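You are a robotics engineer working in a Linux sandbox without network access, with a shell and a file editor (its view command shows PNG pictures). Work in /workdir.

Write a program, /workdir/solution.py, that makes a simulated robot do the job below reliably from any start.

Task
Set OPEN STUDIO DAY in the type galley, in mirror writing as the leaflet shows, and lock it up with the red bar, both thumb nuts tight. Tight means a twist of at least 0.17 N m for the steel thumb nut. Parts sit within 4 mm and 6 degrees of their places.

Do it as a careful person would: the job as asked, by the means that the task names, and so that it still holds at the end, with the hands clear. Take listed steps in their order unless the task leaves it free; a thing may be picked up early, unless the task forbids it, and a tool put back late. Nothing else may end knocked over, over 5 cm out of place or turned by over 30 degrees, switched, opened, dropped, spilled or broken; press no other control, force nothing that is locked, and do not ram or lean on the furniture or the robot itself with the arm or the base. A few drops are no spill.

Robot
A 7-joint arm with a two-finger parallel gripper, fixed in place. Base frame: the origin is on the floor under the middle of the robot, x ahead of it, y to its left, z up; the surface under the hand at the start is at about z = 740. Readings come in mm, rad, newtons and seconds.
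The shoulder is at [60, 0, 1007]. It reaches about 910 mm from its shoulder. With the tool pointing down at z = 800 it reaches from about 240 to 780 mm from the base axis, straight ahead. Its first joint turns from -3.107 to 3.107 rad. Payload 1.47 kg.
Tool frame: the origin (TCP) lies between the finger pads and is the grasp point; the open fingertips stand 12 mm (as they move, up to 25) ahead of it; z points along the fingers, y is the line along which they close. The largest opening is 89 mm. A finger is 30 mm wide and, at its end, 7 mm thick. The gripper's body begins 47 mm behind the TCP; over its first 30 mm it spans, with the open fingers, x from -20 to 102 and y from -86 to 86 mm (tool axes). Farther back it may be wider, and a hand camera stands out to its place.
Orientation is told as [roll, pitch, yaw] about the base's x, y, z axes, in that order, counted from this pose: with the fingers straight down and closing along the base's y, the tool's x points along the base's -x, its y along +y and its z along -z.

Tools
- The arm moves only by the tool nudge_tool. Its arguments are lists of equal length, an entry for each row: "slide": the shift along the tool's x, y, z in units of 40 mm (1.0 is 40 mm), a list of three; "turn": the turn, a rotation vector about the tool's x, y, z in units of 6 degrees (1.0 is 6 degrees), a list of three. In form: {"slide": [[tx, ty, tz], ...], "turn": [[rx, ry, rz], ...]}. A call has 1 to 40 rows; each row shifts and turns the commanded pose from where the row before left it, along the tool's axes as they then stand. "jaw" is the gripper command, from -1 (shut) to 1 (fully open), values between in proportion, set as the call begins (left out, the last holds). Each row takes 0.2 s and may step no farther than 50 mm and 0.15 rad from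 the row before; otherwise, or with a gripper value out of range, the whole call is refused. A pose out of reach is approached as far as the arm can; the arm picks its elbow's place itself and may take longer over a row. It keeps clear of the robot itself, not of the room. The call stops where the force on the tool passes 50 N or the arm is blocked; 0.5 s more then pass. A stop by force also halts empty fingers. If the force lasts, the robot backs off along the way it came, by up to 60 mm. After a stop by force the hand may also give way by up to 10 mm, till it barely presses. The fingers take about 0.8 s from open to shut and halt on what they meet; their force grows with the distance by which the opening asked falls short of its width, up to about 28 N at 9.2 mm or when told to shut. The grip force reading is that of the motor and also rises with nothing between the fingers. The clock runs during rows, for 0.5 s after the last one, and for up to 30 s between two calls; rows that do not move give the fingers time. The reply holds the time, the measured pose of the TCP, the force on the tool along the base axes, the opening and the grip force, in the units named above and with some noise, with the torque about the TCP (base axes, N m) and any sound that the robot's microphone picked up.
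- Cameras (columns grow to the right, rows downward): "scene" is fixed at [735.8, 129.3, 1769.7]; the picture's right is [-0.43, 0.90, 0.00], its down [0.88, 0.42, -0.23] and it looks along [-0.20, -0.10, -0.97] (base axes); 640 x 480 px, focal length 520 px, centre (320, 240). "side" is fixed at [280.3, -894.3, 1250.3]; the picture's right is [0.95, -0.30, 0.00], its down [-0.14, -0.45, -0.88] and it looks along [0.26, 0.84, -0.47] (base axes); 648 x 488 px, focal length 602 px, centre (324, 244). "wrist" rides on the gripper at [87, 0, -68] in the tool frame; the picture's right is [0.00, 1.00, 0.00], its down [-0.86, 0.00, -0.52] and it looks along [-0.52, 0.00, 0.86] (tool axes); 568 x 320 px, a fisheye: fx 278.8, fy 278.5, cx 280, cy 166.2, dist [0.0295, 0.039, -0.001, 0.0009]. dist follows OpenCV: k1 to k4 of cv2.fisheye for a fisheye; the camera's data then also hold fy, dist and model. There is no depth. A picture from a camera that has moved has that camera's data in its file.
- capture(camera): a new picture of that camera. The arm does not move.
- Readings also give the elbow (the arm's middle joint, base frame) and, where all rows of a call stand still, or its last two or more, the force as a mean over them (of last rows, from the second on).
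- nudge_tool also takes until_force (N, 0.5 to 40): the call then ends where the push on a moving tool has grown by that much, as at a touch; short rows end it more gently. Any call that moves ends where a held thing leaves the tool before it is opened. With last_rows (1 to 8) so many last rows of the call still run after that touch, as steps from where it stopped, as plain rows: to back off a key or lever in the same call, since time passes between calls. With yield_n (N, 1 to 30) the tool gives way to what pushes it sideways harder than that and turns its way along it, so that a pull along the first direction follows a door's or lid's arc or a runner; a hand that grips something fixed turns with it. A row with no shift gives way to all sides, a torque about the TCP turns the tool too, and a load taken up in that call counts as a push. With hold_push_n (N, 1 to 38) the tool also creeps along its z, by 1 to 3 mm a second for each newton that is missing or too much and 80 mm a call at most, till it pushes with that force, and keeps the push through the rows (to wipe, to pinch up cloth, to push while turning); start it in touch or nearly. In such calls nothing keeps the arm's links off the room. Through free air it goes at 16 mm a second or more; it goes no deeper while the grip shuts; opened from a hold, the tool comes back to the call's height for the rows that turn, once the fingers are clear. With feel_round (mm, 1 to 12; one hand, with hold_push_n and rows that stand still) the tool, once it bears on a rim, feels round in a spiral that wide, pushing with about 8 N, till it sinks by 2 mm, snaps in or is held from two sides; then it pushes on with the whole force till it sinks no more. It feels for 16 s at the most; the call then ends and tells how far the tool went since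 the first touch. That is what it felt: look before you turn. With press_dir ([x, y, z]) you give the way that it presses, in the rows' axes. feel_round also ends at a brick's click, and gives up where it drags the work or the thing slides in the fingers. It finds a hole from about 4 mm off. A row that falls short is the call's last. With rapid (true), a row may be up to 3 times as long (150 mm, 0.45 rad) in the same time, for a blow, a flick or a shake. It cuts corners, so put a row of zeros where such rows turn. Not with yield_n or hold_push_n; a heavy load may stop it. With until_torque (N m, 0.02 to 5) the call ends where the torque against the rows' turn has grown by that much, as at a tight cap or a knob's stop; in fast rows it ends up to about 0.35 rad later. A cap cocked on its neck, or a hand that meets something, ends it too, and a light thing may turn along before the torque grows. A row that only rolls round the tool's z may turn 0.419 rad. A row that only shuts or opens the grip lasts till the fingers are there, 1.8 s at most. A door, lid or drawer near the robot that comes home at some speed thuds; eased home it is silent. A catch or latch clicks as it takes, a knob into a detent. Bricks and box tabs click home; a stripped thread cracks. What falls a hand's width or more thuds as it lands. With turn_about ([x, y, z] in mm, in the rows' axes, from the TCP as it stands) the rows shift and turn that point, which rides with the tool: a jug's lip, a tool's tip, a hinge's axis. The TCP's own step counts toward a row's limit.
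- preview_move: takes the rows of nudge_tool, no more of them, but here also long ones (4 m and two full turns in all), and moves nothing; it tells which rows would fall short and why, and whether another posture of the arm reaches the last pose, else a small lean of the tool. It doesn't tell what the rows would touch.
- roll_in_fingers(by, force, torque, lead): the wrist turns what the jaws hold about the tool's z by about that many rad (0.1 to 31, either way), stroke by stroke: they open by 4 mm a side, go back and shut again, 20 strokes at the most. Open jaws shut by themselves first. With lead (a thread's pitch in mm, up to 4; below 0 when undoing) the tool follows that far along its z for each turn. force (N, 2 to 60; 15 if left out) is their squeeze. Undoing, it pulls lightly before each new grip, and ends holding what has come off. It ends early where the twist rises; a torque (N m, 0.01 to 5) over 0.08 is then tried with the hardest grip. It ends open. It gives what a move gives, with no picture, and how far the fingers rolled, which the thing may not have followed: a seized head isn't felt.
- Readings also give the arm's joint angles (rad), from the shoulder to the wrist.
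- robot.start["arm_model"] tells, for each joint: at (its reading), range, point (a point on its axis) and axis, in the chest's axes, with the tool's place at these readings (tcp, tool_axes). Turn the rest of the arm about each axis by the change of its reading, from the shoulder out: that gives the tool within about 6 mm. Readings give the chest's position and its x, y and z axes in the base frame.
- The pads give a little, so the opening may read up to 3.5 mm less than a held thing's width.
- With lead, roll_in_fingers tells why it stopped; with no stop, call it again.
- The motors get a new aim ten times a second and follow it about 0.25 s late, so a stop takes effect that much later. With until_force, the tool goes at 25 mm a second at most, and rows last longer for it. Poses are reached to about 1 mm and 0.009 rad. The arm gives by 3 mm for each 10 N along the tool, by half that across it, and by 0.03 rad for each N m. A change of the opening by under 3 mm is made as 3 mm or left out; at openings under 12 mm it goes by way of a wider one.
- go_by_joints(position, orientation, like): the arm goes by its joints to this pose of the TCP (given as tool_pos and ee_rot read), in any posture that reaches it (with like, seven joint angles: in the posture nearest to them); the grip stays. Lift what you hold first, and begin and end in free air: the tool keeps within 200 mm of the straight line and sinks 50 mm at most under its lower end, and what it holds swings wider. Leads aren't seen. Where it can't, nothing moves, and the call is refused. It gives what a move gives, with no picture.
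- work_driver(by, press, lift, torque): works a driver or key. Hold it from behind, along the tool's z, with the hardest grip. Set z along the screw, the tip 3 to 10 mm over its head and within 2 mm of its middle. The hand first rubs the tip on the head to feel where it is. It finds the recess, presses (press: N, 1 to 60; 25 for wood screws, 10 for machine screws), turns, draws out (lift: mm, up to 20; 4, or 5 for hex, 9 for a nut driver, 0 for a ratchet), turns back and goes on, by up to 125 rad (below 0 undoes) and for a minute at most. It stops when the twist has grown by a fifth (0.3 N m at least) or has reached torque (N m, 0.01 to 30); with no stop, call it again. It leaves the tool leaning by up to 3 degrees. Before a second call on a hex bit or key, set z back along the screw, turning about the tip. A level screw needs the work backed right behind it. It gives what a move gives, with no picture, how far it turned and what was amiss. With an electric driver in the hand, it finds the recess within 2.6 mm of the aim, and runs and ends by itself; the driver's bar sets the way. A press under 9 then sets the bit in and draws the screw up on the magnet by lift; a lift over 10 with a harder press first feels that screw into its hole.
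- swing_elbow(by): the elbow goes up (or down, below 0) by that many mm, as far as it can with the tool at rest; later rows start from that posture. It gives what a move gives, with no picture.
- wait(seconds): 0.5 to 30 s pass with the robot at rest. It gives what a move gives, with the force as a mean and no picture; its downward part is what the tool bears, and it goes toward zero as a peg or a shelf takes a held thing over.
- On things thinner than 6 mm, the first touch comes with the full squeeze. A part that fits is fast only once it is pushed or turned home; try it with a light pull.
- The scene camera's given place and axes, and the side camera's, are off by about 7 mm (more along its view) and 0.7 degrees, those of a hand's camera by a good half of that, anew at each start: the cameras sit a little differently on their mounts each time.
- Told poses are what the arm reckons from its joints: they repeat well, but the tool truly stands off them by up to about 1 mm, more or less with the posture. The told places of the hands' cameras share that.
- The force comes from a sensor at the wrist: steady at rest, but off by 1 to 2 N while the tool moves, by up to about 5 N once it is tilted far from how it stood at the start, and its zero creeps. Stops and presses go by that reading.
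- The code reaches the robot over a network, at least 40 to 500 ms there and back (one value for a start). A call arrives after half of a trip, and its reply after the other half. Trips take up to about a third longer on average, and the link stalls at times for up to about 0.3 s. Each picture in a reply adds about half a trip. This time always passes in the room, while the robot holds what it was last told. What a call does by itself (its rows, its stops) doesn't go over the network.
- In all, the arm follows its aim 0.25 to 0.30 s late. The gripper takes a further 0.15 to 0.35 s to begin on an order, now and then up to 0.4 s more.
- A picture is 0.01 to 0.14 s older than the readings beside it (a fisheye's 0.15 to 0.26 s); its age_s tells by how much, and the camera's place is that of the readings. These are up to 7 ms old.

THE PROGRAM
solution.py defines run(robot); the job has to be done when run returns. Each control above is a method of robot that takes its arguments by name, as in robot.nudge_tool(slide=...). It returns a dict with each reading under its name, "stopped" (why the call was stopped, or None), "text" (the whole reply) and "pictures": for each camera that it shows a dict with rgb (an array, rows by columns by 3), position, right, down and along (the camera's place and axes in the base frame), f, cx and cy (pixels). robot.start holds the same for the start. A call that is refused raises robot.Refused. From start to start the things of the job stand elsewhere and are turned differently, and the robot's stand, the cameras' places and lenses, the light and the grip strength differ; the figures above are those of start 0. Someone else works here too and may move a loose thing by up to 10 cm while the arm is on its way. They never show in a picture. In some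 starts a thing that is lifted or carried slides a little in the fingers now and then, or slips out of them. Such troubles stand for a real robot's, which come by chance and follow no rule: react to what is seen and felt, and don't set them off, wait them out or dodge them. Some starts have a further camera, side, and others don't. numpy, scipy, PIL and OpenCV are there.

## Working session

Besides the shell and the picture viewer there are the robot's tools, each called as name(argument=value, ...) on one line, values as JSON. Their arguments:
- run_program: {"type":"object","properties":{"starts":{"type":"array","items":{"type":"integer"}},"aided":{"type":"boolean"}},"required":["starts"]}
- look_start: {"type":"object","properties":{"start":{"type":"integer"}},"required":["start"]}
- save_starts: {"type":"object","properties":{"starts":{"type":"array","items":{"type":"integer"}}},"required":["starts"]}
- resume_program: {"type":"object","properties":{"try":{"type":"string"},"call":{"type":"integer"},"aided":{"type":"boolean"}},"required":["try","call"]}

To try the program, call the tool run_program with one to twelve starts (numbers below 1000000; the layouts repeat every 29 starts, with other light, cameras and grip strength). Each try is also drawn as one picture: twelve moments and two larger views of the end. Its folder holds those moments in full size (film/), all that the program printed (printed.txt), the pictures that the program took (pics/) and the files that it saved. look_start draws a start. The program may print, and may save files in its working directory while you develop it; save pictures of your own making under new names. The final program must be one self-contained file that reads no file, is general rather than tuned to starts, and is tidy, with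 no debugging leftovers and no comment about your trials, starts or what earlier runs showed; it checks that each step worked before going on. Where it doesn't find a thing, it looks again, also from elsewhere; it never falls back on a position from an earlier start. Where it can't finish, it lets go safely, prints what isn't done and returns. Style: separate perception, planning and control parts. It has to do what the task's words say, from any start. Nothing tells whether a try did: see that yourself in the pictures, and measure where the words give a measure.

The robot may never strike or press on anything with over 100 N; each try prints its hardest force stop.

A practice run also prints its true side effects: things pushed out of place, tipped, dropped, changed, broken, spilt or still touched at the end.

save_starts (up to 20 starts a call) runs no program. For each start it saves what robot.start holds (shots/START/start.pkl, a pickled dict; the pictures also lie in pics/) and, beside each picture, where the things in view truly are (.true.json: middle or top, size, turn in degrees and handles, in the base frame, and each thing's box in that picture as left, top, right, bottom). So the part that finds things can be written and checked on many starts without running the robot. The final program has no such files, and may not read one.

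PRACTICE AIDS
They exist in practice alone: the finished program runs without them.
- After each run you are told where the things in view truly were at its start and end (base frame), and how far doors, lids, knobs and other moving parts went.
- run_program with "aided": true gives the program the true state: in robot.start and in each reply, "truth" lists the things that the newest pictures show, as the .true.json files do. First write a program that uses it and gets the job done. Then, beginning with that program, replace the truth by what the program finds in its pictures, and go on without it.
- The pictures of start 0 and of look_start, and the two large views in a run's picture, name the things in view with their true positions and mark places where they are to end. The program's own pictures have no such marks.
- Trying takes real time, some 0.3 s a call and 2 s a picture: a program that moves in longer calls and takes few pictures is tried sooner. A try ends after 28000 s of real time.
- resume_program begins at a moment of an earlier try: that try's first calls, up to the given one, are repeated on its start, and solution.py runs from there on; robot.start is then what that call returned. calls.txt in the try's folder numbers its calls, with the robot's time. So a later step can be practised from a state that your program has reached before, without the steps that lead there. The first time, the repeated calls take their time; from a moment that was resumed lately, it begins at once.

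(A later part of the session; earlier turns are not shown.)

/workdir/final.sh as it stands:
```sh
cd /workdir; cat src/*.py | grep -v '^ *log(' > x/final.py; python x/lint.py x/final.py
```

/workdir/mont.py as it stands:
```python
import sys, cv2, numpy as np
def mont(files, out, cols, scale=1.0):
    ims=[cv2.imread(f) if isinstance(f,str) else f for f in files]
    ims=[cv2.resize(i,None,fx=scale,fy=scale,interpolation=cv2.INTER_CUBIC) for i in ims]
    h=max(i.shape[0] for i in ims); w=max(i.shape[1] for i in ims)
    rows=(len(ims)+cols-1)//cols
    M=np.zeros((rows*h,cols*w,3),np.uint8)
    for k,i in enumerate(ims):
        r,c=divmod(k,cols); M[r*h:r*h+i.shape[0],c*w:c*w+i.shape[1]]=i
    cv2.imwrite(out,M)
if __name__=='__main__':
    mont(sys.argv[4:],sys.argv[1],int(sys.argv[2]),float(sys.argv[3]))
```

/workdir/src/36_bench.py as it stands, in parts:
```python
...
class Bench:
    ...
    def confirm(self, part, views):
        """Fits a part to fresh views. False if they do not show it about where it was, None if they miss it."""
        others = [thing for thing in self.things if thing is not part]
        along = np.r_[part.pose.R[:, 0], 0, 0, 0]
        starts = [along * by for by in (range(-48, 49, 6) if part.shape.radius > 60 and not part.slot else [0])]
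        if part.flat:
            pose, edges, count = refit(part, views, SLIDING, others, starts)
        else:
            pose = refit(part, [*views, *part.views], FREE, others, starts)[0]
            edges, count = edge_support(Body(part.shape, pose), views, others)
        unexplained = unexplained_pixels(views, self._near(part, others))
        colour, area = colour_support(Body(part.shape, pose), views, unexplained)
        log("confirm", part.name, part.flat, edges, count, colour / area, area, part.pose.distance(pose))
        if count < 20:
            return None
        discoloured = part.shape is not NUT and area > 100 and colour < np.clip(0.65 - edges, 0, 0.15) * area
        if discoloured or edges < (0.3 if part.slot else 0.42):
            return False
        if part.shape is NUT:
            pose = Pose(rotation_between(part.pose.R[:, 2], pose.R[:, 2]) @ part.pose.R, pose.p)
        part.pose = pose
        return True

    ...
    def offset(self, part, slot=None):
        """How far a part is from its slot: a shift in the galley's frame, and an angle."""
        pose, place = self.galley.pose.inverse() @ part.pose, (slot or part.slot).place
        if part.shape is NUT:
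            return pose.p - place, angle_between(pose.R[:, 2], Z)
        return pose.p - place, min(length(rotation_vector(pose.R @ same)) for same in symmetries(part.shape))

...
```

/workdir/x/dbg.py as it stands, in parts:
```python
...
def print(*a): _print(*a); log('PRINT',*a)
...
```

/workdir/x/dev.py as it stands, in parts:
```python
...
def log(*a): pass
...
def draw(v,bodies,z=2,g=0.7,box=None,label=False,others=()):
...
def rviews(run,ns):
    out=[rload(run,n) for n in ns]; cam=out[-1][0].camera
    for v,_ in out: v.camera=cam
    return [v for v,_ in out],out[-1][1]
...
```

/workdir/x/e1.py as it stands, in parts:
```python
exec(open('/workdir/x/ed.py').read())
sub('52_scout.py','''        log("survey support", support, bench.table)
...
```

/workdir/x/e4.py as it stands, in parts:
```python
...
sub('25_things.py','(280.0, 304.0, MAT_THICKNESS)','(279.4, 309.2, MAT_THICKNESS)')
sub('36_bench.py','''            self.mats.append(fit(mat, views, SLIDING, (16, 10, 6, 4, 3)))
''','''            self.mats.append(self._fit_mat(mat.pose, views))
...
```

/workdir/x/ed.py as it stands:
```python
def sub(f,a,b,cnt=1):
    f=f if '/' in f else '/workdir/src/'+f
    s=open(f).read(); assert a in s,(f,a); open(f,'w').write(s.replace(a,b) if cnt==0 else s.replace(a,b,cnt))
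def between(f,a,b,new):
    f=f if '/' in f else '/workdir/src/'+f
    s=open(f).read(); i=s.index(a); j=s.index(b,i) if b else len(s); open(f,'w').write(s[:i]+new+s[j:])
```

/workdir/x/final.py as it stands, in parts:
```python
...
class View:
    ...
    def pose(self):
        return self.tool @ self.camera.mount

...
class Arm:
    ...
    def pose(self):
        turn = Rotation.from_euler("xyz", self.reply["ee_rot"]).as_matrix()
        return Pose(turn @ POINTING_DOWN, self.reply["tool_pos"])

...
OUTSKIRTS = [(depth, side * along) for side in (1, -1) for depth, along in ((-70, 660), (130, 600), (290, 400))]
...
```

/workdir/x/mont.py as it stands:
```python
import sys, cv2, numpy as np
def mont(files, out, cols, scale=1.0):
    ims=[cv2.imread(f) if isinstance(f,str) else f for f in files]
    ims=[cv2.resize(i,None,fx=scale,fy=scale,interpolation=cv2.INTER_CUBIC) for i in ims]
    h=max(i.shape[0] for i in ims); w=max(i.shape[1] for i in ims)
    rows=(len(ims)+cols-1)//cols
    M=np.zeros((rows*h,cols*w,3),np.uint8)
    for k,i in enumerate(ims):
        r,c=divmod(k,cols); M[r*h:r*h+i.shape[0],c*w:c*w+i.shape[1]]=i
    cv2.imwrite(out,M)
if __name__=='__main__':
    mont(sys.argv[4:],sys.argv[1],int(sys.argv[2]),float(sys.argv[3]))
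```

```bash
cd /workdir && grep -v " view \|settle\|rolled\|galley\|confirm [A-Zrw]\|confirm narrow\|held\|room\|askew" runs/032_start194/log.txt | cut -c1-170 | head -40
```

```text
0 1000 SURVEY table 740.60 mount [87.65 -2.58 -57.52] missing {'nut': 1} real 11.91
6 1015 perched nut ()
14 1040 perched nut ()
34 1087 perched nut ()
34 1087 confirm nut False 0.46 250.00 0.28 1725.28 (0.71 0.075)
37 1128 untwist [0.27 0.61 0.93 1.64 -0.68 0.84 -2.08]
51 1175 == slot 18 nut [409.08 638.42 753.00] None
51 1175 == rearrange nut [409.08 638.42 753.00] 1 True
54 1180 confirm nut True 0.58 78.00 0.31 528.81 (0.61 0.040)
57 1187 gripped nut 24.00 24.80 [-0.64 0.28 0.160] [-0.076 21.10 -3.74]
68 1204 untwist [1.58 0.56 -0.87 1.94 0.35 0.98 2.11]
82 1241 == slot 18 nut [427.09 330.61 761.03] None
82 1241 == rearrange nut [427.09 330.61 761.03] 1 False
85 1247 confirm nut False 0.70 75.00 -0.45 573.92 (0.62 0.21)
88 1253 gripped nut 24.50 24.80 [-0.45 0.27 0.23] [-6.68 -19.72 12.68]
100 1274 untwist [-0.44 1.03 0.95 1.68 0.098 1.25 -2.06]
108 1293 == slot 18 nut [431.74 327.61 759.45] 0.86
111 1303 confirm nut True 0.82 71.00 0.041 575.43 (0.27 0.095)
114 1309 gripped nut 24.50 24.80 [-0.30 0.37 0.33] [-0.34 -0.38 26.85]
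125 1324 nut down 19.88 [0.30 0.071 6.18] [-0.103 -0.23 26.87] TOUCH
130 1339 confirm nut True 0.74 73.00 0.32 387.96 (0.41 0.123)
165 1474 STOP roll_in_fingers the twist at the wrist rose to the torque asked for  
166 1493 == slot 19 nut [492.88 -474.54 751.08] None
166 1493 == rearrange nut [492.88 -474.54 751.08] 1 False
170 1500 confirm nut False 0.63 54.00 0.34 562.81 (6.27 0.24)
170 1500 PRINT Setback: the nut has shifted.
170 1500 == slot 19 nut [491.79 -471.57 745.66] None
170 1500 == rearrange nut [491.79 -471.57 745.66] 1 False
170 1500 PRINT Setback: found no grip on the nut.
178 1516 perched nut ()
185 1547 untwist [0.058 0.119 -0.94 2.09 0.176 0.64 1.65]
195 1578 == slot 19 nut [492.26 -474.35 751.27] None
195 1578 == rearrange nut [492.26 -474.35 751.27] 1 False
199 1585 confirm nut False 0.77 67.00 0.32 581.07 (0.21 0.011)
202 1591 gripped nut 24.50 24.80 [-0.33 0.22 0.27] [16.21 -6.95 21.30]
218 1621 == slot 19 nut [429.10 -408.87 759.45] 0.86
220 1633 untwist [-0.019 0.68 -0.96 1.84 0.67 0.98 1.68]
224 1642 confirm nut True 0.77 71.00 0.053 574.48 (0.95 0.067)
227 1648 gripped nut 24.50 24.80 [-0.28 0.27 0.31] [-0.62 0.192 26.65]
242 1672 nut down 20.33 [-0.46 1.13 6.63] [-0.001 -0.003 27.52] TOUCH
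```

```bash
cd /workdir && awk '$1>=255 && $1<=445' runs/030_start177/log.txt | grep -v " view \|settle\|rolled\|galley\|held\|room\|askew\|packed\|down " | grep -v "confirm .* True 0.[5-9]" | cut -c1-150 | head -60; echo; grep -B8 -A6 "no free way" runs/030_start200/log.txt | grep -v " view " | cut -c1-170
```

```text
261 442 gripped I 13.90 14.00 [-0.190 0.64 0.94] [0.111 14.20 22.52]
270 457 untwist [1.19 0.94 -1.00 1.63 0.29 1.12 1.77]
278 476 confirm reglet True 0.32 140.00 0.77 1716.80 (1.85 0.027)
278 476 == slot 10 I [599.11 106.37 760.48] 2.50
284 485 gripped I 40.00 40.00 [-0.020 0.21 0.80] [-10.39 0.189 22.22]
296 502 set I [1.32 -12.19 0.000] 0.010
303 516 == slot 11 O [700.15 -265.12 756.57] None
303 516 == rearrange O [700.15 -265.12 756.57] 0 False
306 524 confirm O False 0.52 97.50 0.75 1502.09 (0.36 0.022)
309 530 gripped O 40.00 40.00 [-0.34 0.23 1.60] [7.78 0.199 21.43]
324 558 confirm reglet True 0.23 133.50 0.77 1212.93 (1.90 0.034)
324 558 == slot 5 D [500.78 -103.56 757.48] None
324 558 == rearrange D [500.78 -103.56 757.48] 0 True
324 558 PRINT Setback: found no grip on the D.
330 600 confirm N True 0.49 255.00 0.62 2702.11 (0.59 0.004)
330 600 confirm O True 0.46 262.50 0.56 3842.56 (1.19 0.001)
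330 600 confirm reglet False 0.66 206.50 0.73 4954.70 (2.87 0.092)
330 600 == slot 5 S [583.74 -111.78 757.48] None
330 600 == rearrange S [583.74 -111.78 757.48] 0 True
336 613 gripped S 40.00 40.00 [-0.140 0.070 0.68] [-5.08 -0.83 27.32]
348 636 untwist [1.22 -0.65 -1.03 2.68 -0.96 0.67 -1.81]
354 647 confirm O True 0.48 214.50 0.67 3264.06 (0.79 0.020)
354 647 confirm reglet False 0.35 156.00 0.55 3017.79 (3.26 0.074)
354 647 == slot 5 T [557.54 -109.76 757.48] None
354 647 == rearrange T [557.54 -109.76 757.48] 0 True
360 662 gripped T 40.00 40.00 [-0.070 0.030 0.76] [6.21 0.139 25.92]
375 688 == slot 5 U [529.96 -113.54 757.48] None
375 688 == rearrange U [529.96 -113.54 757.48] 0 True
378 694 confirm U True 0.34 93.50 0.28 987.16 (2.21 0.114)
378 694 PRINT Setback: the U is not where it was.
385 706 confirm reglet False 0.71 235.50 0.76 4616.90 (2.23 0.158)
385 706 == slot 6 I [478.23 -99.18 757.48] None
385 706 == rearrange I [478.23 -99.18 757.48] 0 True
385 706 PRINT Setback: found no grip on the I.
391 738 confirm P True 0.49 199.00 0.70 1947.17 (0.60 0.005)
391 738 confirm O True 0.42 141.50 0.61 2387.31 (0.56 0.021)
391 738 confirm reglet False 0.71 213.50 0.74 4546.87 (1.04 0.012)
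391 738 == slot 6 D [499.71 -103.12 757.48] None
391 738 == rearrange D [499.71 -103.12 757.48] 0 True
397 752 gripped U 40.00 40.00 [0.20 0.040 0.75] [4.73 -0.108 26.02]
412 776 == slot 6 D [497.50 -102.40 757.48] None
412 776 == rearrange D [497.50 -102.40 757.48] 0 True
418 788 gripped D 40.00 40.00 [0.150 -0.170 0.41] [6.40 0.089 25.32]
433 813 == slot 6 I [478.25 -98.94 757.48] None
433 813 == rearrange I [478.25 -98.94 757.48] 0 True
439 824 gripped I 13.90 14.00 [0.25 -0.28 0.64] [-0.128 0.54 22.52]

68 135 == slot 2 E [302.78 152.03 752.02] None
68 135 == rearrange E [302.78 152.03 752.02] 1 True
72 146 confirm E True 0.41 92.50 0.168 1282.89 (0.50 0.019)
72 146 PRINT Setback: the E is not where it was.
78 156 PRINT Setback: found no free way.
84 168 galley 0.63 892.00 [0.016 -0.83] 0.002
84 168 perched E ()
84 168 confirm narrow quad True 0.79 137.50 0.78 5605.55 (0.76 0.000)
```

```bash
cd /workdir && awk '$1>=316 && $1<=324' runs/030_start177/log.txt | cut -c1-130; cat > x/d4.py <<'EOF'
exec(open('/workdir/x/dev.py').read())
run='030_start177'
L=open(f'/workdir/runs/{run}/log.txt').read().split('\n'); ns=[int(l.split()[3]) for l in L if ' view ' in l and 316<=int(l.split()[0])<=324]
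V,B=rviews(run,ns); r=[p for p in B.parts if p.name=='reglet' and p.slot][0]; print(B.offset(r))
ims=[draw(v,[r],z=2,box=(r.pose.p,95),others=B.things) for v in V[:3]]
cv2.imwrite('/workdir/x/o.png',np.hstack(ims))
EOF
python x/d4.py; cat runs/0[23][03589]_start*/log.txt | awk '$3=="confirm" && $4=="reglet" && $5=="True"{printf "%.2f %.1f\n",int($6*20)/20,int($8*5)/5}' | sort | uniq -c | head -24
```

```text
320 548 view 67
322 552 view 68
324 558 view 69
324 558 galley 0.76 930.50 [0.24 -0.26] 0.001
324 558 confirm reglet True 0.23 133.50 0.77 1212.93 (1.90 0.034)
324 558 confirm A True 0.72 310.50 0.72 5426.37 (0.22 0.011)
324 558 == slot 5 D [500.78 -103.56 757.48] None
324 558 == rearrange D [500.78 -103.56 757.48] 0 True
324 558 PRINT Setback: found no grip on the D.
(array([1.33, 1.26, 0.  ]), 0.026331709068791335)
      1 0.20 0.6
      1 0.30 0.6
      1 0.45 0.2
      3 0.45 0.6
      4 0.45 0.8
      5 0.50 0.4
      2 0.50 0.6
      3 0.50 0.8
      2 0.55 0.4
      2 0.55 0.6
      7 0.55 0.8
      1 0.60 0.0
      1 0.60 0.2
      2 0.60 0.4
      5 0.60 0.6
     29 0.60 0.8
      3 0.65 0.4
     12 0.65 0.6
     41 0.65 0.8
      1 0.70 0.2
      1 0.70 0.4
     25 0.70 0.6
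     63 0.70 0.8
      3 0.75 0.2
```

View /workdir/x/o.png

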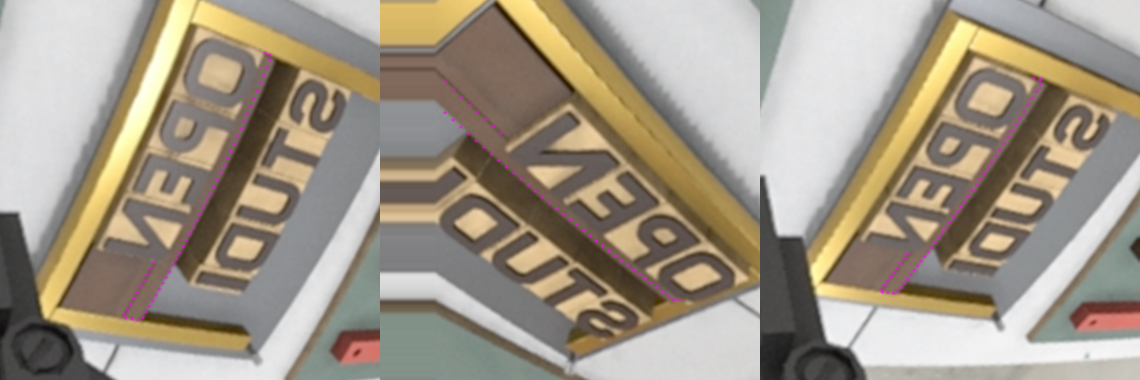

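```bash
cd /workdir && grep -n "reglet" runs/030_start177/log.txt | grep -v "held\|room" | cut -c1-150 | head -24
```

```text
97:122 212 == slot 5 reglet [380.14 143.87 756.73] 0.81
99:125 216 confirm reglet True 0.77 92.00 0.81 1907.26 (0.23 0.002)
100:128 221 gripped reglet 12.70 12.50 [-0.34 0.30 0.57] [-0.28 -0.041 22.87]
108:139 237 down reglet -0.116 [0.39 -0.061 -0.116] 1.55 TOUCH
111:142 240 confirm reglet True 0.62 92.00 0.84 1906.14 (0.42 0.004)
112:142 240 set reglet [0.80 -39.82 0.000] 0.004
113:148 256 pushed reglet -0.098 [-0.30 -2.40 0.40] None
116:153 264 confirm reglet True 0.68 109.50 0.79 1716.11 (0.94 0.005)
207:278 476 confirm reglet True 0.32 140.00 0.77 1716.80 (1.85 0.027)
240:324 558 confirm reglet True 0.23 133.50 0.77 1212.93 (1.90 0.034)
258:330 600 confirm reglet False 0.66 206.50 0.73 4954.70 (2.87 0.092)
279:354 647 confirm reglet False 0.35 156.00 0.55 3017.79 (3.26 0.074)
310:385 706 confirm reglet False 0.71 235.50 0.76 4616.90 (2.23 0.158)
324:391 738 confirm reglet False 0.71 213.50 0.74 4546.87 (1.04 0.012)
339:412 776 confirm reglet True 0.59 316.50 0.44 7762.77 (0.38 0.001)
378:460 864 pushed reglet -0.87 [-0.100 -2.80 0.40] None
381:465 871 confirm reglet False 0.74 107.50 0.76 1731.27 (0.49 0.003)
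481:580 1045 == slot 12 reglet [495.01 -330.89 756.73] 1.03
483:583 1050 confirm reglet True 0.71 92.00 0.87 1907.87 (0.72 0.001)
484:586 1056 gripped reglet 12.70 12.50 [0.54 -0.170 0.20] [0.28 0.58 23.27]
493:599 1073 down reglet 0.62 [-0.033 0.046 0.62] 1.55 TOUCH
496:602 1076 confirm reglet True 0.63 92.00 0.82 1911.80 (0.56 0.001)
497:602 1076 set reglet [0.53 -34.29 0.000] 0.001
498:608 1092 pushed reglet -0.41 [0.40 -1.50 0.20] TOUCH
```

```bash
cd /workdir && cat > x/p.py <<'EOF'
exec(open('/workdir/x/ed.py').read())
sub('36_bench.py','''        if count < 20:
            return None
        discoloured''','''        hemmed_in = part.slot and edges < 0.42 and colour > 0.6 * area
        if count < 20 or hemmed_in:
            return None
        discoloured''')
sub('36_bench.py','''False if they do not show it about where it was, None if they miss it."""
        others''','''False if it is not about where it was, None if they do not tell."""
        others''')
EOF
python x/p.py; bash final.sh; cp x/final.py solution.py; grep -n "log(\|open(\|pickle\|truth\|#" solution.py | grep -v "# ====\|# ----" | cut -c1-150; cp solution.py x/final_v1.py
```

```text
unused local edges spacing
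write-only attributes set()
2700 lines; over 120: 0 over 130: 0
29:# Geometry
128:# Solid models: what a thing looks like from any side
310:# The things of the job
317:# The mirrored faces as outlines of corners (x, y), or (x, y, radius) where they are rounded.
344:# The galley's frame lies on its bed: x to the right wall, y to the head wall.
406:# The forme from the head down; each line runs from the right wall to the left one.
485:# Perception: pictures
511:    logs = np.log(colour + 6)
638:# Perception: fitting a model's edges to pictures
759:    brightness = np.log(np.percentile([view.colour @ LUMA for view in views], 80, 0).astype(np.float32) + 10)
797:# Perception: searching pictures for a shape
842:    logs = blur(np.log(colour + 25), sigma)
936:# Perception: the bench and what lies on it
939:# Parts that are told apart together: their shapes, and the size and clearness of their spots.
1379:# Planning: the arm
1456:# Planning: clearance
1519:# Planning: grips
1598:# Planning: what to do next, and the ways there
1945:# Control: the arm
2072:# Control: looking
2077:# Sweeps over the bench: the camera's distance, and rows of (depth, pitch, places along the bench).
2082:# Places on the bare table beyond the mats, as (depth, distance along the bench), to which a part may roll.
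2249:# Control: handling the parts
2552:# Control: the job
```

run_program(starts=[203,207,212,213,215,217,223,225,230])

```text
start 203: the program ran to its end; ended at 1454 s after 632 calls; force stops 0; side effects: none; picture: runs/033_start203/film.png
truly, at the start (base frame, mm): type galley middle [624.0, -93.0, 753.0], turned -87.0 degrees; wood letter o sort middle [532.0, 168.0, 761.0], turned -152.0 degrees; wood letter p sort middle [720.0, 186.0, 761.0], turned 125.0 degrees; wood letter e sort middle [662.0, 75.0, 761.0], turned -60.0 degrees; wood letter n sort middle [570.0, 106.0, 761.0], turned -66.0 degrees; narrow spacing quad middle [463.0, -169.0, 748.0], turned -86.0 degrees; wood reglet middle [451.0, 163.0, 757.0], turned -90.0 degrees; wood letter s sort middle [537.0, 296.0, 761.0], turned 113.0 degrees; wood letter t sort middle [475.0, 36.0, 756.0], turned 108.0 degrees; wood letter u sort middle [604.0, 159.0, 761.0], turned -92.0 degrees; wood letter d sort middle [680.0, 295.0, 761.0], turned -86.0 degrees; wood letter i sort middle [712.0, -425.0, 761.0], turned -6.0 degrees; wood letter o sort middle [731.0, -261.0, 761.0], turned -61.0 degrees; wood reglet middle [545.0, -335.0, 757.0], turned -90.0 degrees; wood letter d sort middle [703.0, -363.0, 761.0], turned -88.0 degrees; wood letter a sort middle [604.0, 227.0, 761.0], turned -93.0 degrees
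truly, at the end (base frame, mm): type galley middle [624.0, -93.0, 753.0], turned -87.0 degrees; wood letter o sort middle [689.0, -154.0, 758.0], turned 93.0 degrees; wood letter p sort middle [688.0, -125.0, 758.0], turned -87.0 degrees; wood letter e sort middle [687.0, -99.0, 758.0], turned -87.0 degrees; wood letter n sort middle [686.0, -71.0, 758.0], turned -87.0 degrees; narrow spacing quad middle [684.0, -33.0, 754.0], turned -87.0 degrees; wood reglet middle [660.0, -92.0, 754.0], turned -87.0 degrees; wood letter s sort middle [637.0, -159.0, 758.0], turned 93.0 degrees; wood letter t sort middle [636.0, -132.0, 758.0], turned -87.0 degrees; wood letter u sort middle [634.0, -105.0, 758.0], turned -87.0 degrees; wood letter d sort middle [633.0, -75.0, 758.0], turned -87.0 degrees; wood letter i sort middle [632.0, -53.0, 758.0], turned 93.0 degrees; wood letter o sort middle [631.0, -30.0, 758.0], turned -87.0 degrees; wood reglet middle [607.0, -94.0, 754.0], turned -87.0 degrees; wood letter d sort middle [584.0, -160.0, 758.0], turned -87.0 degrees; wood letter a sort middle [583.0, -128.0, 758.0], turned -87.0 degrees
Setback: the S is not where it was.
The forme is set and locked up.

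start 207: the program ran to its end; ended at 1497 s after 672 calls; force stops 0; side effects: none; picture: runs/033_start207/film.png
truly, at the start (base frame, mm): type galley middle [564.0, 10.0, 753.0], turned -90.0 degrees; wood letter o sort middle [568.0, 192.0, 761.0], turned -90.0 degrees; wood letter p sort middle [691.0, 424.0, 759.0], turned -86.0 degrees; wood letter e sort middle [492.0, 260.0, 761.0], turned -90.0 degrees; wood letter n sort middle [492.0, 192.0, 761.0], turned -89.0 degrees; narrow spacing quad middle [565.0, -144.0, 757.0], turned 75.0 degrees; wood reglet middle [390.0, 147.0, 756.0], turned -67.0 degrees; wood letter s sort middle [610.0, 422.0, 761.0], turned -67.0 degrees; wood letter t sort middle [624.0, 244.0, 761.0], turned -135.0 degrees; wood letter u sort middle [627.0, 160.0, 761.0], turned 65.0 degrees; wood letter d sort middle [491.0, 314.0, 761.0], turned -113.0 degrees; wood letter i sort middle [641.0, -364.0, 761.0], turned 142.0 degrees; wood letter o sort middle [615.0, -241.0, 761.0], turned -65.0 degrees; wood reglet middle [384.0, -198.0, 757.0], turned 87.0 degrees; wood letter d sort middle [700.0, -247.0, 752.0], turned 180.0 degrees; wood letter a sort middle [660.0, 327.0, 761.0], turned 4.0 degrees
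truly, at the end (base frame, mm): type galley middle [565.0, 10.0, 753.0], turned -90.0 degrees; wood letter o sort middle [627.0, -54.0, 758.0], turned -90.0 degrees; wood letter p sort middle [627.0, -24.0, 758.0], turned -90.0 degrees; wood letter e sort middle [627.0, 1.0, 758.0], turned -90.0 degrees; wood letter n sort middle [627.0, 30.0, 758.0], turned -90.0 degrees; narrow spacing quad middle [627.0, 67.0, 754.0], turned 90.0 degrees; wood reglet middle [601.0, 10.0, 754.0], turned -90.0 degrees; wood letter s sort middle [574.0, -56.0, 758.0], turned -90.0 degrees; wood letter t sort middle [574.0, -29.0, 758.0], turned -90.0 degrees; wood letter u sort middle [574.0, -2.0, 758.0], turned -90.0 degrees; wood letter d sort middle [574.0, 28.0, 758.0], turned -90.0 degrees; wood letter i sort middle [574.0, 50.0, 758.0], turned -90.0 degrees; wood letter o sort middle [574.0, 73.0, 758.0], turned -90.0 degrees; wood reglet middle [548.0, 11.0, 754.0], turned 90.0 degrees; wood letter d sort middle [522.0, -55.0, 758.0], turned -90.0 degrees; wood letter a sort middle [522.0, -23.0, 758.0], turned -90.0 degrees
Setback: the O is not where it was.
The forme is set and locked up.

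start 212: the program ran to its end; ended at 1306 s after 641 calls; force stops 0; side effects: none; picture: runs/033_start212/film.png
truly, at the start (base frame, mm): type galley middle [398.0, 409.0, 753.0], turned -138.0 degrees; wood letter o sort middle [243.0, 559.0, 761.0], turned -157.0 degrees; wood letter p sort middle [87.0, 510.0, 761.0], turned -90.0 degrees; wood letter e sort middle [196.0, 598.0, 761.0], turned 140.0 degrees; wood letter n sort middle [212.0, 484.0, 761.0], turned -44.0 degrees; narrow spacing quad middle [503.0, 315.0, 757.0], turned 59.0 degrees; wood reglet middle [175.0, 400.0, 757.0], turned 144.0 degrees; wood letter s sort middle [86.0, 625.0, 761.0], turned -130.0 degrees; wood letter t sort middle [322.0, 572.0, 761.0], turned -167.0 degrees; wood letter u sort middle [1.0, 515.0, 758.0], turned -3.0 degrees; wood letter d sort middle [139.0, 718.0, 761.0], turned 130.0 degrees; wood letter i sort middle [734.0, 226.0, 761.0], turned -49.0 degrees; wood letter o sort middle [612.0, 376.0, 757.0], turned -108.0 degrees; wood reglet middle [509.0, 192.0, 757.0], turned -45.0 degrees; wood letter d sort middle [641.0, 278.0, 761.0], turned -17.0 degrees; wood letter a sort middle [170.0, 634.0, 761.0], turned -49.0 degrees
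truly, at the end (base frame, mm): type galley middle [398.0, 408.0, 753.0], turned -138.0 degrees; wood letter o sort middle [392.0, 319.0, 758.0], turned -138.0 degrees; wood letter p sort middle [414.0, 339.0, 758.0], turned -138.0 degrees; wood letter e sort middle [433.0, 356.0, 758.0], turned -138.0 degrees; wood letter n sort middle [454.0, 375.0, 758.0], turned -138.0 degrees; narrow spacing quad middle [482.0, 401.0, 754.0], turned 42.0 degrees; wood reglet middle [422.0, 382.0, 754.0], turned 42.0 degrees; wood letter s sort middle [356.0, 357.0, 758.0], turned -138.0 degrees; wood letter t sort middle [375.0, 375.0, 758.0], turned -138.0 degrees; wood letter u sort middle [396.0, 393.0, 758.0], turned -138.0 degrees; wood letter d sort middle [417.0, 413.0, 758.0], turned -138.0 degrees; wood letter i sort middle [434.0, 428.0, 758.0], turned -138.0 degrees; wood letter o sort middle [451.0, 444.0, 758.0], turned 42.0 degrees; wood reglet middle [387.0, 421.0, 754.0], turned 42.0 degrees; wood letter d sort middle [321.0, 396.0, 758.0], turned -138.0 degrees; wood letter a sort middle [344.0, 418.0, 758.0], turned -138.0 degrees
The forme is set and locked up.

start 213: the program ran to its end; ended at 1393 s after 615 calls; force stops 0; side effects: none; picture: runs/033_start213/film.png
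truly, at the start (base frame, mm): type galley middle [616.0, -87.0, 753.0], turned -93.0 degrees; wood letter o sort middle [699.0, 86.0, 761.0], turned 47.0 degrees; wood letter p sort middle [694.0, 228.0, 761.0], turned -93.0 degrees; wood letter e sort middle [542.0, 160.0, 761.0], turned -90.0 degrees; wood letter n sort middle [542.0, 92.0, 761.0], turned -89.0 degrees; narrow spacing quad middle [588.0, -278.0, 757.0], turned -101.0 degrees; wood reglet middle [427.0, 126.0, 757.0], turned -116.0 degrees; wood letter s sort middle [610.0, 316.0, 761.0], turned -123.0 degrees; wood letter t sort middle [728.0, 168.0, 761.0], turned -28.0 degrees; wood letter u sort middle [616.0, 93.0, 761.0], turned 50.0 degrees; wood letter d sort middle [712.0, 311.0, 761.0], turned 36.0 degrees; wood letter i sort middle [768.0, -387.0, 752.0], turned -97.0 degrees; wood letter o sort middle [705.0, -261.0, 761.0], turned 118.0 degrees; wood reglet middle [545.0, -335.0, 757.0], turned -90.0 degrees; wood letter d sort middle [680.0, -329.0, 761.0], turned -66.0 degrees; wood letter a sort middle [630.0, 227.0, 761.0], turned 155.0 degrees
truly, at the end (base frame, mm): type galley middle [616.0, -87.0, 753.0], turned -93.0 degrees; wood letter o sort middle [676.0, -154.0, 758.0], turned 87.0 degrees; wood letter p sort middle [677.0, -124.0, 758.0], turned -93.0 degrees; wood letter e sort middle [678.0, -99.0, 758.0], turned -93.0 degrees; wood letter n sort middle [680.0, -70.0, 758.0], turned -93.0 degrees; narrow spacing quad middle [681.0, -32.0, 754.0], turned -93.0 degrees; wood reglet middle [652.0, -89.0, 754.0], turned -93.0 degrees; wood letter s sort middle [623.0, -153.0, 758.0], turned -93.0 degrees; wood letter t sort middle [624.0, -126.0, 758.0], turned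 -93.0 degrees; wood letter u sort middle [625.0, -99.0, 758.0], turned -93.0 degrees; wood letter d sort middle [627.0, -70.0, 758.0], turned -93.0 degrees; wood letter i sort middle [628.0, -48.0, 758.0], turned 87.0 degrees; wood letter o sort middle [629.0, -25.0, 758.0], turned 87.0 degrees; wood reglet middle [600.0, -85.0, 754.0], turned -93.0 degrees; wood letter d sort middle [570.0, -150.0, 758.0], turned -93.0 degrees; wood letter a sort middle [572.0, -118.0, 758.0], turned -93.0 degrees
The forme is set and locked up.

start 215: the program ran to its end; ended at 1233 s after 594 calls; force stops 0; side effects: none; picture: runs/033_start215/film.png
truly, at the start (base frame, mm): type galley middle [552.0, -43.0, 753.0], turned -91.0 degrees; wood letter o sort middle [688.0, 147.0, 761.0], turned -3.0 degrees; wood letter p sort middle [592.0, 363.0, 761.0], turned 18.0 degrees; wood letter e sort middle [496.0, 178.0, 761.0], turned -85.0 degrees; wood letter n sort middle [373.0, 161.0, 758.0], turned 55.0 degrees; narrow spacing quad middle [568.0, -232.0, 757.0], turned -87.0 degrees; wood reglet middle [423.0, 216.0, 757.0], turned -88.0 degrees; wood letter s sort middle [372.0, 330.0, 759.0], turned 128.0 degrees; wood letter t sort middle [633.0, 115.0, 761.0], turned 128.0 degrees; wood letter u sort middle [659.0, 206.0, 761.0], turned -43.0 degrees; wood letter d sort middle [680.0, 352.0, 761.0], turned 175.0 degrees; wood letter i sort middle [672.0, -370.0, 761.0], turned -17.0 degrees; wood letter o sort middle [644.0, -225.0, 761.0], turned -93.0 degrees; wood reglet middle [495.0, -285.0, 757.0], turned -90.0 degrees; wood letter d sort middle [657.0, -298.0, 761.0], turned -167.0 degrees; wood letter a sort middle [611.0,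 283.0, 761.0], turned -157.0 degrees
truly, at the end (base frame, mm): type galley middle [552.0, -43.0, 753.0], turned -90.0 degrees; wood letter o sort middle [614.0, -108.0, 758.0], turned -90.0 degrees; wood letter p sort middle [614.0, -78.0, 758.0], turned -90.0 degrees; wood letter e sort middle [614.0, -53.0, 758.0], turned -90.0 degrees; wood letter n sort middle [615.0, -24.0, 758.0], turned -90.0 degrees; narrow spacing quad middle [615.0, 15.0, 754.0], turned -90.0 degrees; wood reglet middle [588.0, -44.0, 754.0], turned -90.0 degrees; wood letter s sort middle [561.0, -109.0, 758.0], turned 90.0 degrees; wood letter t sort middle [561.0, -83.0, 758.0], turned -90.0 degrees; wood letter u sort middle [562.0, -55.0, 758.0], turned -90.0 degrees; wood letter d sort middle [562.0, -26.0, 758.0], turned -90.0 degrees; wood letter i sort middle [562.0, -4.0, 758.0], turned -90.0 degrees; wood letter o sort middle [562.0, 19.0, 758.0], turned -90.0 degrees; wood reglet middle [535.0, -44.0, 754.0], turned -90.0 degrees; wood letter d sort middle [508.0, -108.0, 758.0], turned -90.0 degrees; wood letter a sort middle [509.0, -76.0, 758.0], turned -90.0 degrees
The forme is set and locked up.

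start 217: the program ran to its end; ended at 1284 s after 634 calls; force stops 0; side effects: none; picture: runs/033_start217/film.png
truly, at the start (base frame, mm): type galley middle [515.0, -40.0, 753.0], turned -90.0 degrees; wood letter o sort middle [338.0, 93.0, 758.0], turned -116.0 degrees; wood letter p sort middle [500.0, 285.0, 761.0], turned 39.0 degrees; wood letter e sort middle [613.0, 230.0, 761.0], turned 87.0 degrees; wood letter n sort middle [539.0, 191.0, 761.0], turned 121.0 degrees; narrow spacing quad middle [502.0, -210.0, 757.0], turned 26.0 degrees; wood reglet middle [365.0, 215.0, 757.0], turned -90.0 degrees; wood letter s sort middle [334.0, 339.0, 761.0], turned -99.0 degrees; wood letter t sort middle [632.0, 114.0, 761.0], turned 156.0 degrees; wood letter u sort middle [548.0, 127.0, 761.0], turned -19.0 degrees; wood letter d sort middle [569.0, 320.0, 761.0], turned 80.0 degrees; wood letter i sort middle [631.0, -360.0, 761.0], turned -87.0 degrees; wood letter o sort middle [626.0, -199.0, 761.0], turned 29.0 degrees; wood reglet middle [445.0, -285.0, 757.0], turned -90.0 degrees; wood letter d sort middle [652.0, -305.0, 756.0], turned -178.0 degrees; wood letter a sort middle [474.0, 360.0, 761.0], turned 123.0 degrees
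truly, at the end (base frame, mm): type galley middle [515.0, -40.0, 753.0], turned -90.0 degrees; wood letter o sort middle [577.0, -104.0, 758.0], turned -90.0 degrees; wood letter p sort middle [577.0, -75.0, 758.0], turned -90.0 degrees; wood letter e sort middle [577.0, -49.0, 758.0], turned -90.0 degrees; wood letter n sort middle [577.0, -21.0, 758.0], turned 90.0 degrees; narrow spacing quad middle [577.0, 17.0, 754.0], turned 90.0 degrees; wood reglet middle [551.0, -39.0, 754.0], turned -90.0 degrees; wood letter s sort middle [525.0, -106.0, 758.0], turned 90.0 degrees; wood letter t sort middle [525.0, -79.0, 758.0], turned -90.0 degrees; wood letter u sort middle [525.0, -52.0, 758.0], turned -90.0 degrees; wood letter d sort middle [525.0, -23.0, 758.0], turned -90.0 degrees; wood letter i sort middle [525.0, -1.0, 758.0], turned -90.0 degrees; wood letter o sort middle [525.0, 22.0, 758.0], turned 90.0 degrees; wood reglet middle [498.0, -41.0, 754.0], turned -90.0 degrees; wood letter d sort middle [472.0, -105.0, 758.0], turned -90.0 degrees; wood letter a sort middle [472.0, -73.0, 758.0], turned -90.0 degrees
The forme is set and locked up.

start 223: the program ran to its end; ended at 1819 s after 677 calls; force stops 0; side effects: none; picture: runs/033_start223/film.png
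truly, at the start (base frame, mm): type galley middle [535.0, -41.0, 753.0], turned -92.0 degrees; wood letter o sort middle [602.0, 135.0, 761.0], turned 30.0 degrees; wood letter p sort middle [396.0, 373.0, 761.0], turned 2.0 degrees; wood letter e sort middle [489.0, 375.0, 761.0], turned -148.0 degrees; wood letter n sort middle [366.0, 257.0, 758.0], turned -145.0 degrees; narrow spacing quad middle [570.0, -206.0, 757.0], turned 32.0 degrees; wood reglet middle [415.0, 215.0, 757.0], turned -90.0 degrees; wood letter s sort middle [584.0, 368.0, 761.0], turned -41.0 degrees; wood letter t sort middle [498.0, 136.0, 761.0], turned 66.0 degrees; wood letter u sort middle [665.0, 186.0, 761.0], turned -102.0 degrees; wood letter d sort middle [659.0, 326.0, 761.0], turned 66.0 degrees; wood letter i sort middle [714.0, -383.0, 747.0], turned -40.0 degrees; wood letter o sort middle [642.0, -200.0, 761.0], turned -167.0 degrees; wood reglet middle [495.0, -285.0, 757.0], turned -90.0 degrees; wood letter d sort middle [670.0, -312.0, 761.0], turned 111.0 degrees; wood letter a sort middle [568.0, 278.0, 761.0], turned -94.0 degrees
truly, at the end (base frame, mm): type galley middle [535.0, -41.0, 753.0], turned -92.0 degrees; wood letter o sort middle [595.0, -107.0, 758.0], turned 88.0 degrees; wood letter p sort middle [596.0, -77.0, 758.0], turned -92.0 degrees; wood letter e sort middle [597.0, -52.0, 758.0], turned -92.0 degrees; wood letter n sort middle [598.0, -23.0, 758.0], turned 88.0 degrees; narrow spacing quad middle [599.0, 15.0, 754.0], turned 88.0 degrees; wood reglet middle [571.0, -43.0, 754.0], turned -92.0 degrees; wood letter s sort middle [543.0, -107.0, 758.0], turned -92.0 degrees; wood letter t sort middle [544.0, -80.0, 758.0], turned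 -92.0 degrees; wood letter u sort middle [544.0, -53.0, 758.0], turned -92.0 degrees; wood letter d sort middle [545.0, -23.0, 758.0], turned -92.0 degrees; wood letter i sort middle [546.0, -1.0, 758.0], turned -92.0 degrees; wood letter o sort middle [547.0, 22.0, 758.0], turned -92.0 degrees; wood reglet middle [518.0, -40.0, 754.0], turned -92.0 degrees; wood letter d sort middle [490.0, -104.0, 758.0], turned -92.0 degrees; wood letter a sort middle [491.0, -72.0, 758.0], turned -92.0 degrees
Setback: the nut slipped out.
The forme is set and locked up.

start 225: the program ran to its end; ended at 1898 s after 756 calls; force stops 0; side effects: none; picture: runs/033_start225/film.png
truly, at the start (base frame, mm): type galley middle [564.0, 10.0, 753.0], turned -90.0 degrees; wood letter o sort middle [375.0, 185.0, 761.0], turned -2.0 degrees; wood letter p sort middle [583.0, 397.0, 761.0], turned 175.0 degrees; wood letter e sort middle [488.0, 254.0, 761.0], turned -88.0 degrees; wood letter n sort middle [645.0, 177.0, 761.0], turned -103.0 degrees; narrow spacing quad middle [527.0, -141.0, 757.0], turned 140.0 degrees; wood reglet middle [514.0, 181.0, 757.0], turned 29.0 degrees; wood letter s sort middle [341.0, 304.0, 754.0], turned 180.0 degrees; wood letter t sort middle [640.0, 257.0, 761.0], turned -92.0 degrees; wood letter u sort middle [504.0, 444.0, 757.0], turned 103.0 degrees; wood letter d sort middle [503.0, 380.0, 761.0], turned -12.0 degrees; wood letter i sort middle [662.0, -292.0, 761.0], turned -160.0 degrees; wood letter o sort middle [682.0, -179.0, 761.0], turned -54.0 degrees; wood reglet middle [449.0, -227.0, 757.0], turned -107.0 degrees; wood letter d sort middle [794.0, -210.0, 752.0], turned 69.0 degrees; wood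 letter a sort middle [583.0, 303.0, 761.0], turned 160.0 degrees
truly, at the end (base frame, mm): type galley middle [564.0, 10.0, 753.0], turned -90.0 degrees; wood letter o sort middle [627.0, -54.0, 758.0], turned -90.0 degrees; wood letter p sort middle [627.0, -24.0, 758.0], turned -90.0 degrees; wood letter e sort middle [627.0, 1.0, 758.0], turned -90.0 degrees; wood letter n sort middle [627.0, 30.0, 758.0], turned -90.0 degrees; narrow spacing quad middle [627.0, 67.0, 754.0], turned 90.0 degrees; wood reglet middle [601.0, 10.0, 754.0], turned 90.0 degrees; wood letter s sort middle [574.0, -56.0, 758.0], turned 90.0 degrees; wood letter t sort middle [574.0, -29.0, 758.0], turned -90.0 degrees; wood letter u sort middle [574.0, -2.0, 758.0], turned -90.0 degrees; wood letter d sort middle [574.0, 28.0, 758.0], turned -90.0 degrees; wood letter i sort middle [574.0, 50.0, 758.0], turned -90.0 degrees; wood letter o sort middle [574.0, 73.0, 758.0], turned -90.0 degrees; wood reglet middle [548.0, 10.0, 754.0], turned -90.0 degrees; wood letter d sort middle [522.0, -55.0, 758.0], turned -90.0 degrees; wood letter a sort middle [522.0, -23.0, 758.0], turned -90.0 degrees
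Setback: the S is not where it was.
Setback: the fingers did not close on the T as they should.
The forme is set and locked up.

start 230: the program ran to its end; ended at 1366 s after 669 calls; force stops 0; side effects: none; picture: runs/033_start230/film.png
truly, at the start (base frame, mm): type galley middle [518.0, 62.0, 753.0], turned -90.0 degrees; wood letter o sort middle [553.0, 277.0, 761.0], turned 49.0 degrees; wood letter p sort middle [567.0, 358.0, 761.0], turned -2.0 degrees; wood letter e sort middle [413.0, 320.0, 761.0], turned -4.0 degrees; wood letter n sort middle [471.0, 234.0, 761.0], turned -61.0 degrees; narrow spacing quad middle [381.0, 62.0, 748.0], turned -162.0 degrees; wood reglet middle [333.0, 198.0, 756.0], turned -96.0 degrees; wood letter s sort middle [541.0, 462.0, 761.0], turned -7.0 degrees; wood letter t sort middle [466.0, 317.0, 761.0], turned -47.0 degrees; wood letter u sort middle [314.0, 372.0, 758.0], turned -130.0 degrees; wood letter d sort middle [336.0, 433.0, 761.0], turned 101.0 degrees; wood letter i sort middle [688.0, -257.0, 752.0], turned -4.0 degrees; wood letter o sort middle [646.0, -224.0, 758.0], turned -108.0 degrees; wood reglet middle [445.0, -185.0, 757.0], turned -90.0 degrees; wood letter d sort middle [660.0, -152.0, 752.0], turned 5.0 degrees; wood letter a sort middle [604.0, 446.0, 761.0], turned 0.0 degrees
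truly, at the end (base frame, mm): type galley middle [518.0, 62.0, 753.0], turned -90.0 degrees; wood letter o sort middle [580.0, -2.0, 758.0], turned 90.0 degrees; wood letter p sort middle [580.0, 27.0, 758.0], turned -90.0 degrees; wood letter e sort middle [580.0, 53.0, 758.0], turned -90.0 degrees; wood letter n sort middle [580.0, 81.0, 758.0], turned -90.0 degrees; narrow spacing quad middle [580.0, 119.0, 754.0], turned -90.0 degrees; wood reglet middle [554.0, 62.0, 754.0], turned -90.0 degrees; wood letter s sort middle [527.0, -4.0, 758.0], turned -90.0 degrees; wood letter t sort middle [528.0, 23.0, 758.0], turned -90.0 degrees; wood letter u sort middle [528.0, 50.0, 758.0], turned -90.0 degrees; wood letter d sort middle [528.0, 80.0, 758.0], turned -90.0 degrees; wood letter i sort middle [528.0, 102.0, 758.0], turned 90.0 degrees; wood letter o sort middle [528.0, 125.0, 758.0], turned 90.0 degrees; wood reglet middle [501.0, 62.0, 754.0], turned -90.0 degrees; wood letter d sort middle [475.0, -3.0, 758.0], turned -90.0 degrees; wood letter a sort middle [475.0, 29.0, 758.0], turned -90.0 degrees
Setback: the O slipped out.
Setback: the narrow quad slipped out.
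Setback: the A slipped out.
Setback: the A slipped out.
Setback: the nut slipped out.
The forme is set and locked up.
```

```bash
cd /workdir && cmp solution.py x/final_v1.py && echo same
cat > x/ends.py <<'EOF'
import sys,glob,cv2,json,numpy as np
ims=[]
for d in sorted(glob.glob(f'/workdir/runs/{sys.argv[1]}_start*')):
    best=[]
    for f in sorted(glob.glob(d+'/pics/*_wrist.png'))[-2:]:
        im=cv2.imread(f); b,g,r=im.astype(int).transpose(2,0,1); m=(r>1.5*g)&(r>1.5*b)&(r>70)|((r>1.5*b)&(g>1.4*b)&(r>120)); m=cv2.erode(np.uint8(m),np.ones((2,2)))
        n,l,s,c=cv2.connectedComponentsWithStats(cv2.dilate(m,np.ones((15,15)))); k=1+s[1:,4].argmax(); x,y,w,h=s[k,:4]
        im=cv2.getRectSubPix(cv2.copyMakeBorder(im,80,80,80,80,0),(290,290),(x+w/2+80,y+h/2+80)); best.append((255*(im/255.)**.8).astype('uint8'))
    im=np.hstack(best); cv2.putText(im,d.split('start')[1],(3,18),0,.7,(0,0,255),2); ims.append(im)
while len(ims)%3: ims.append(0*ims[0])
cv2.imwrite('/workdir/x/o.png',np.vstack([np.hstack(ims[i:i+3]) for i in range(0,len(ims),3)]))
EOF
python x/ends.py 033; ls runs/033_start203; tail -3 runs/033_start203/calls.txt
```

```text
same
calls.txt
film
film.png
pics
printed.txt
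solution.py
630 1451.7 s nudge_tool
631 1451.9 s capture
632 1453.7 s nudge_tool
```

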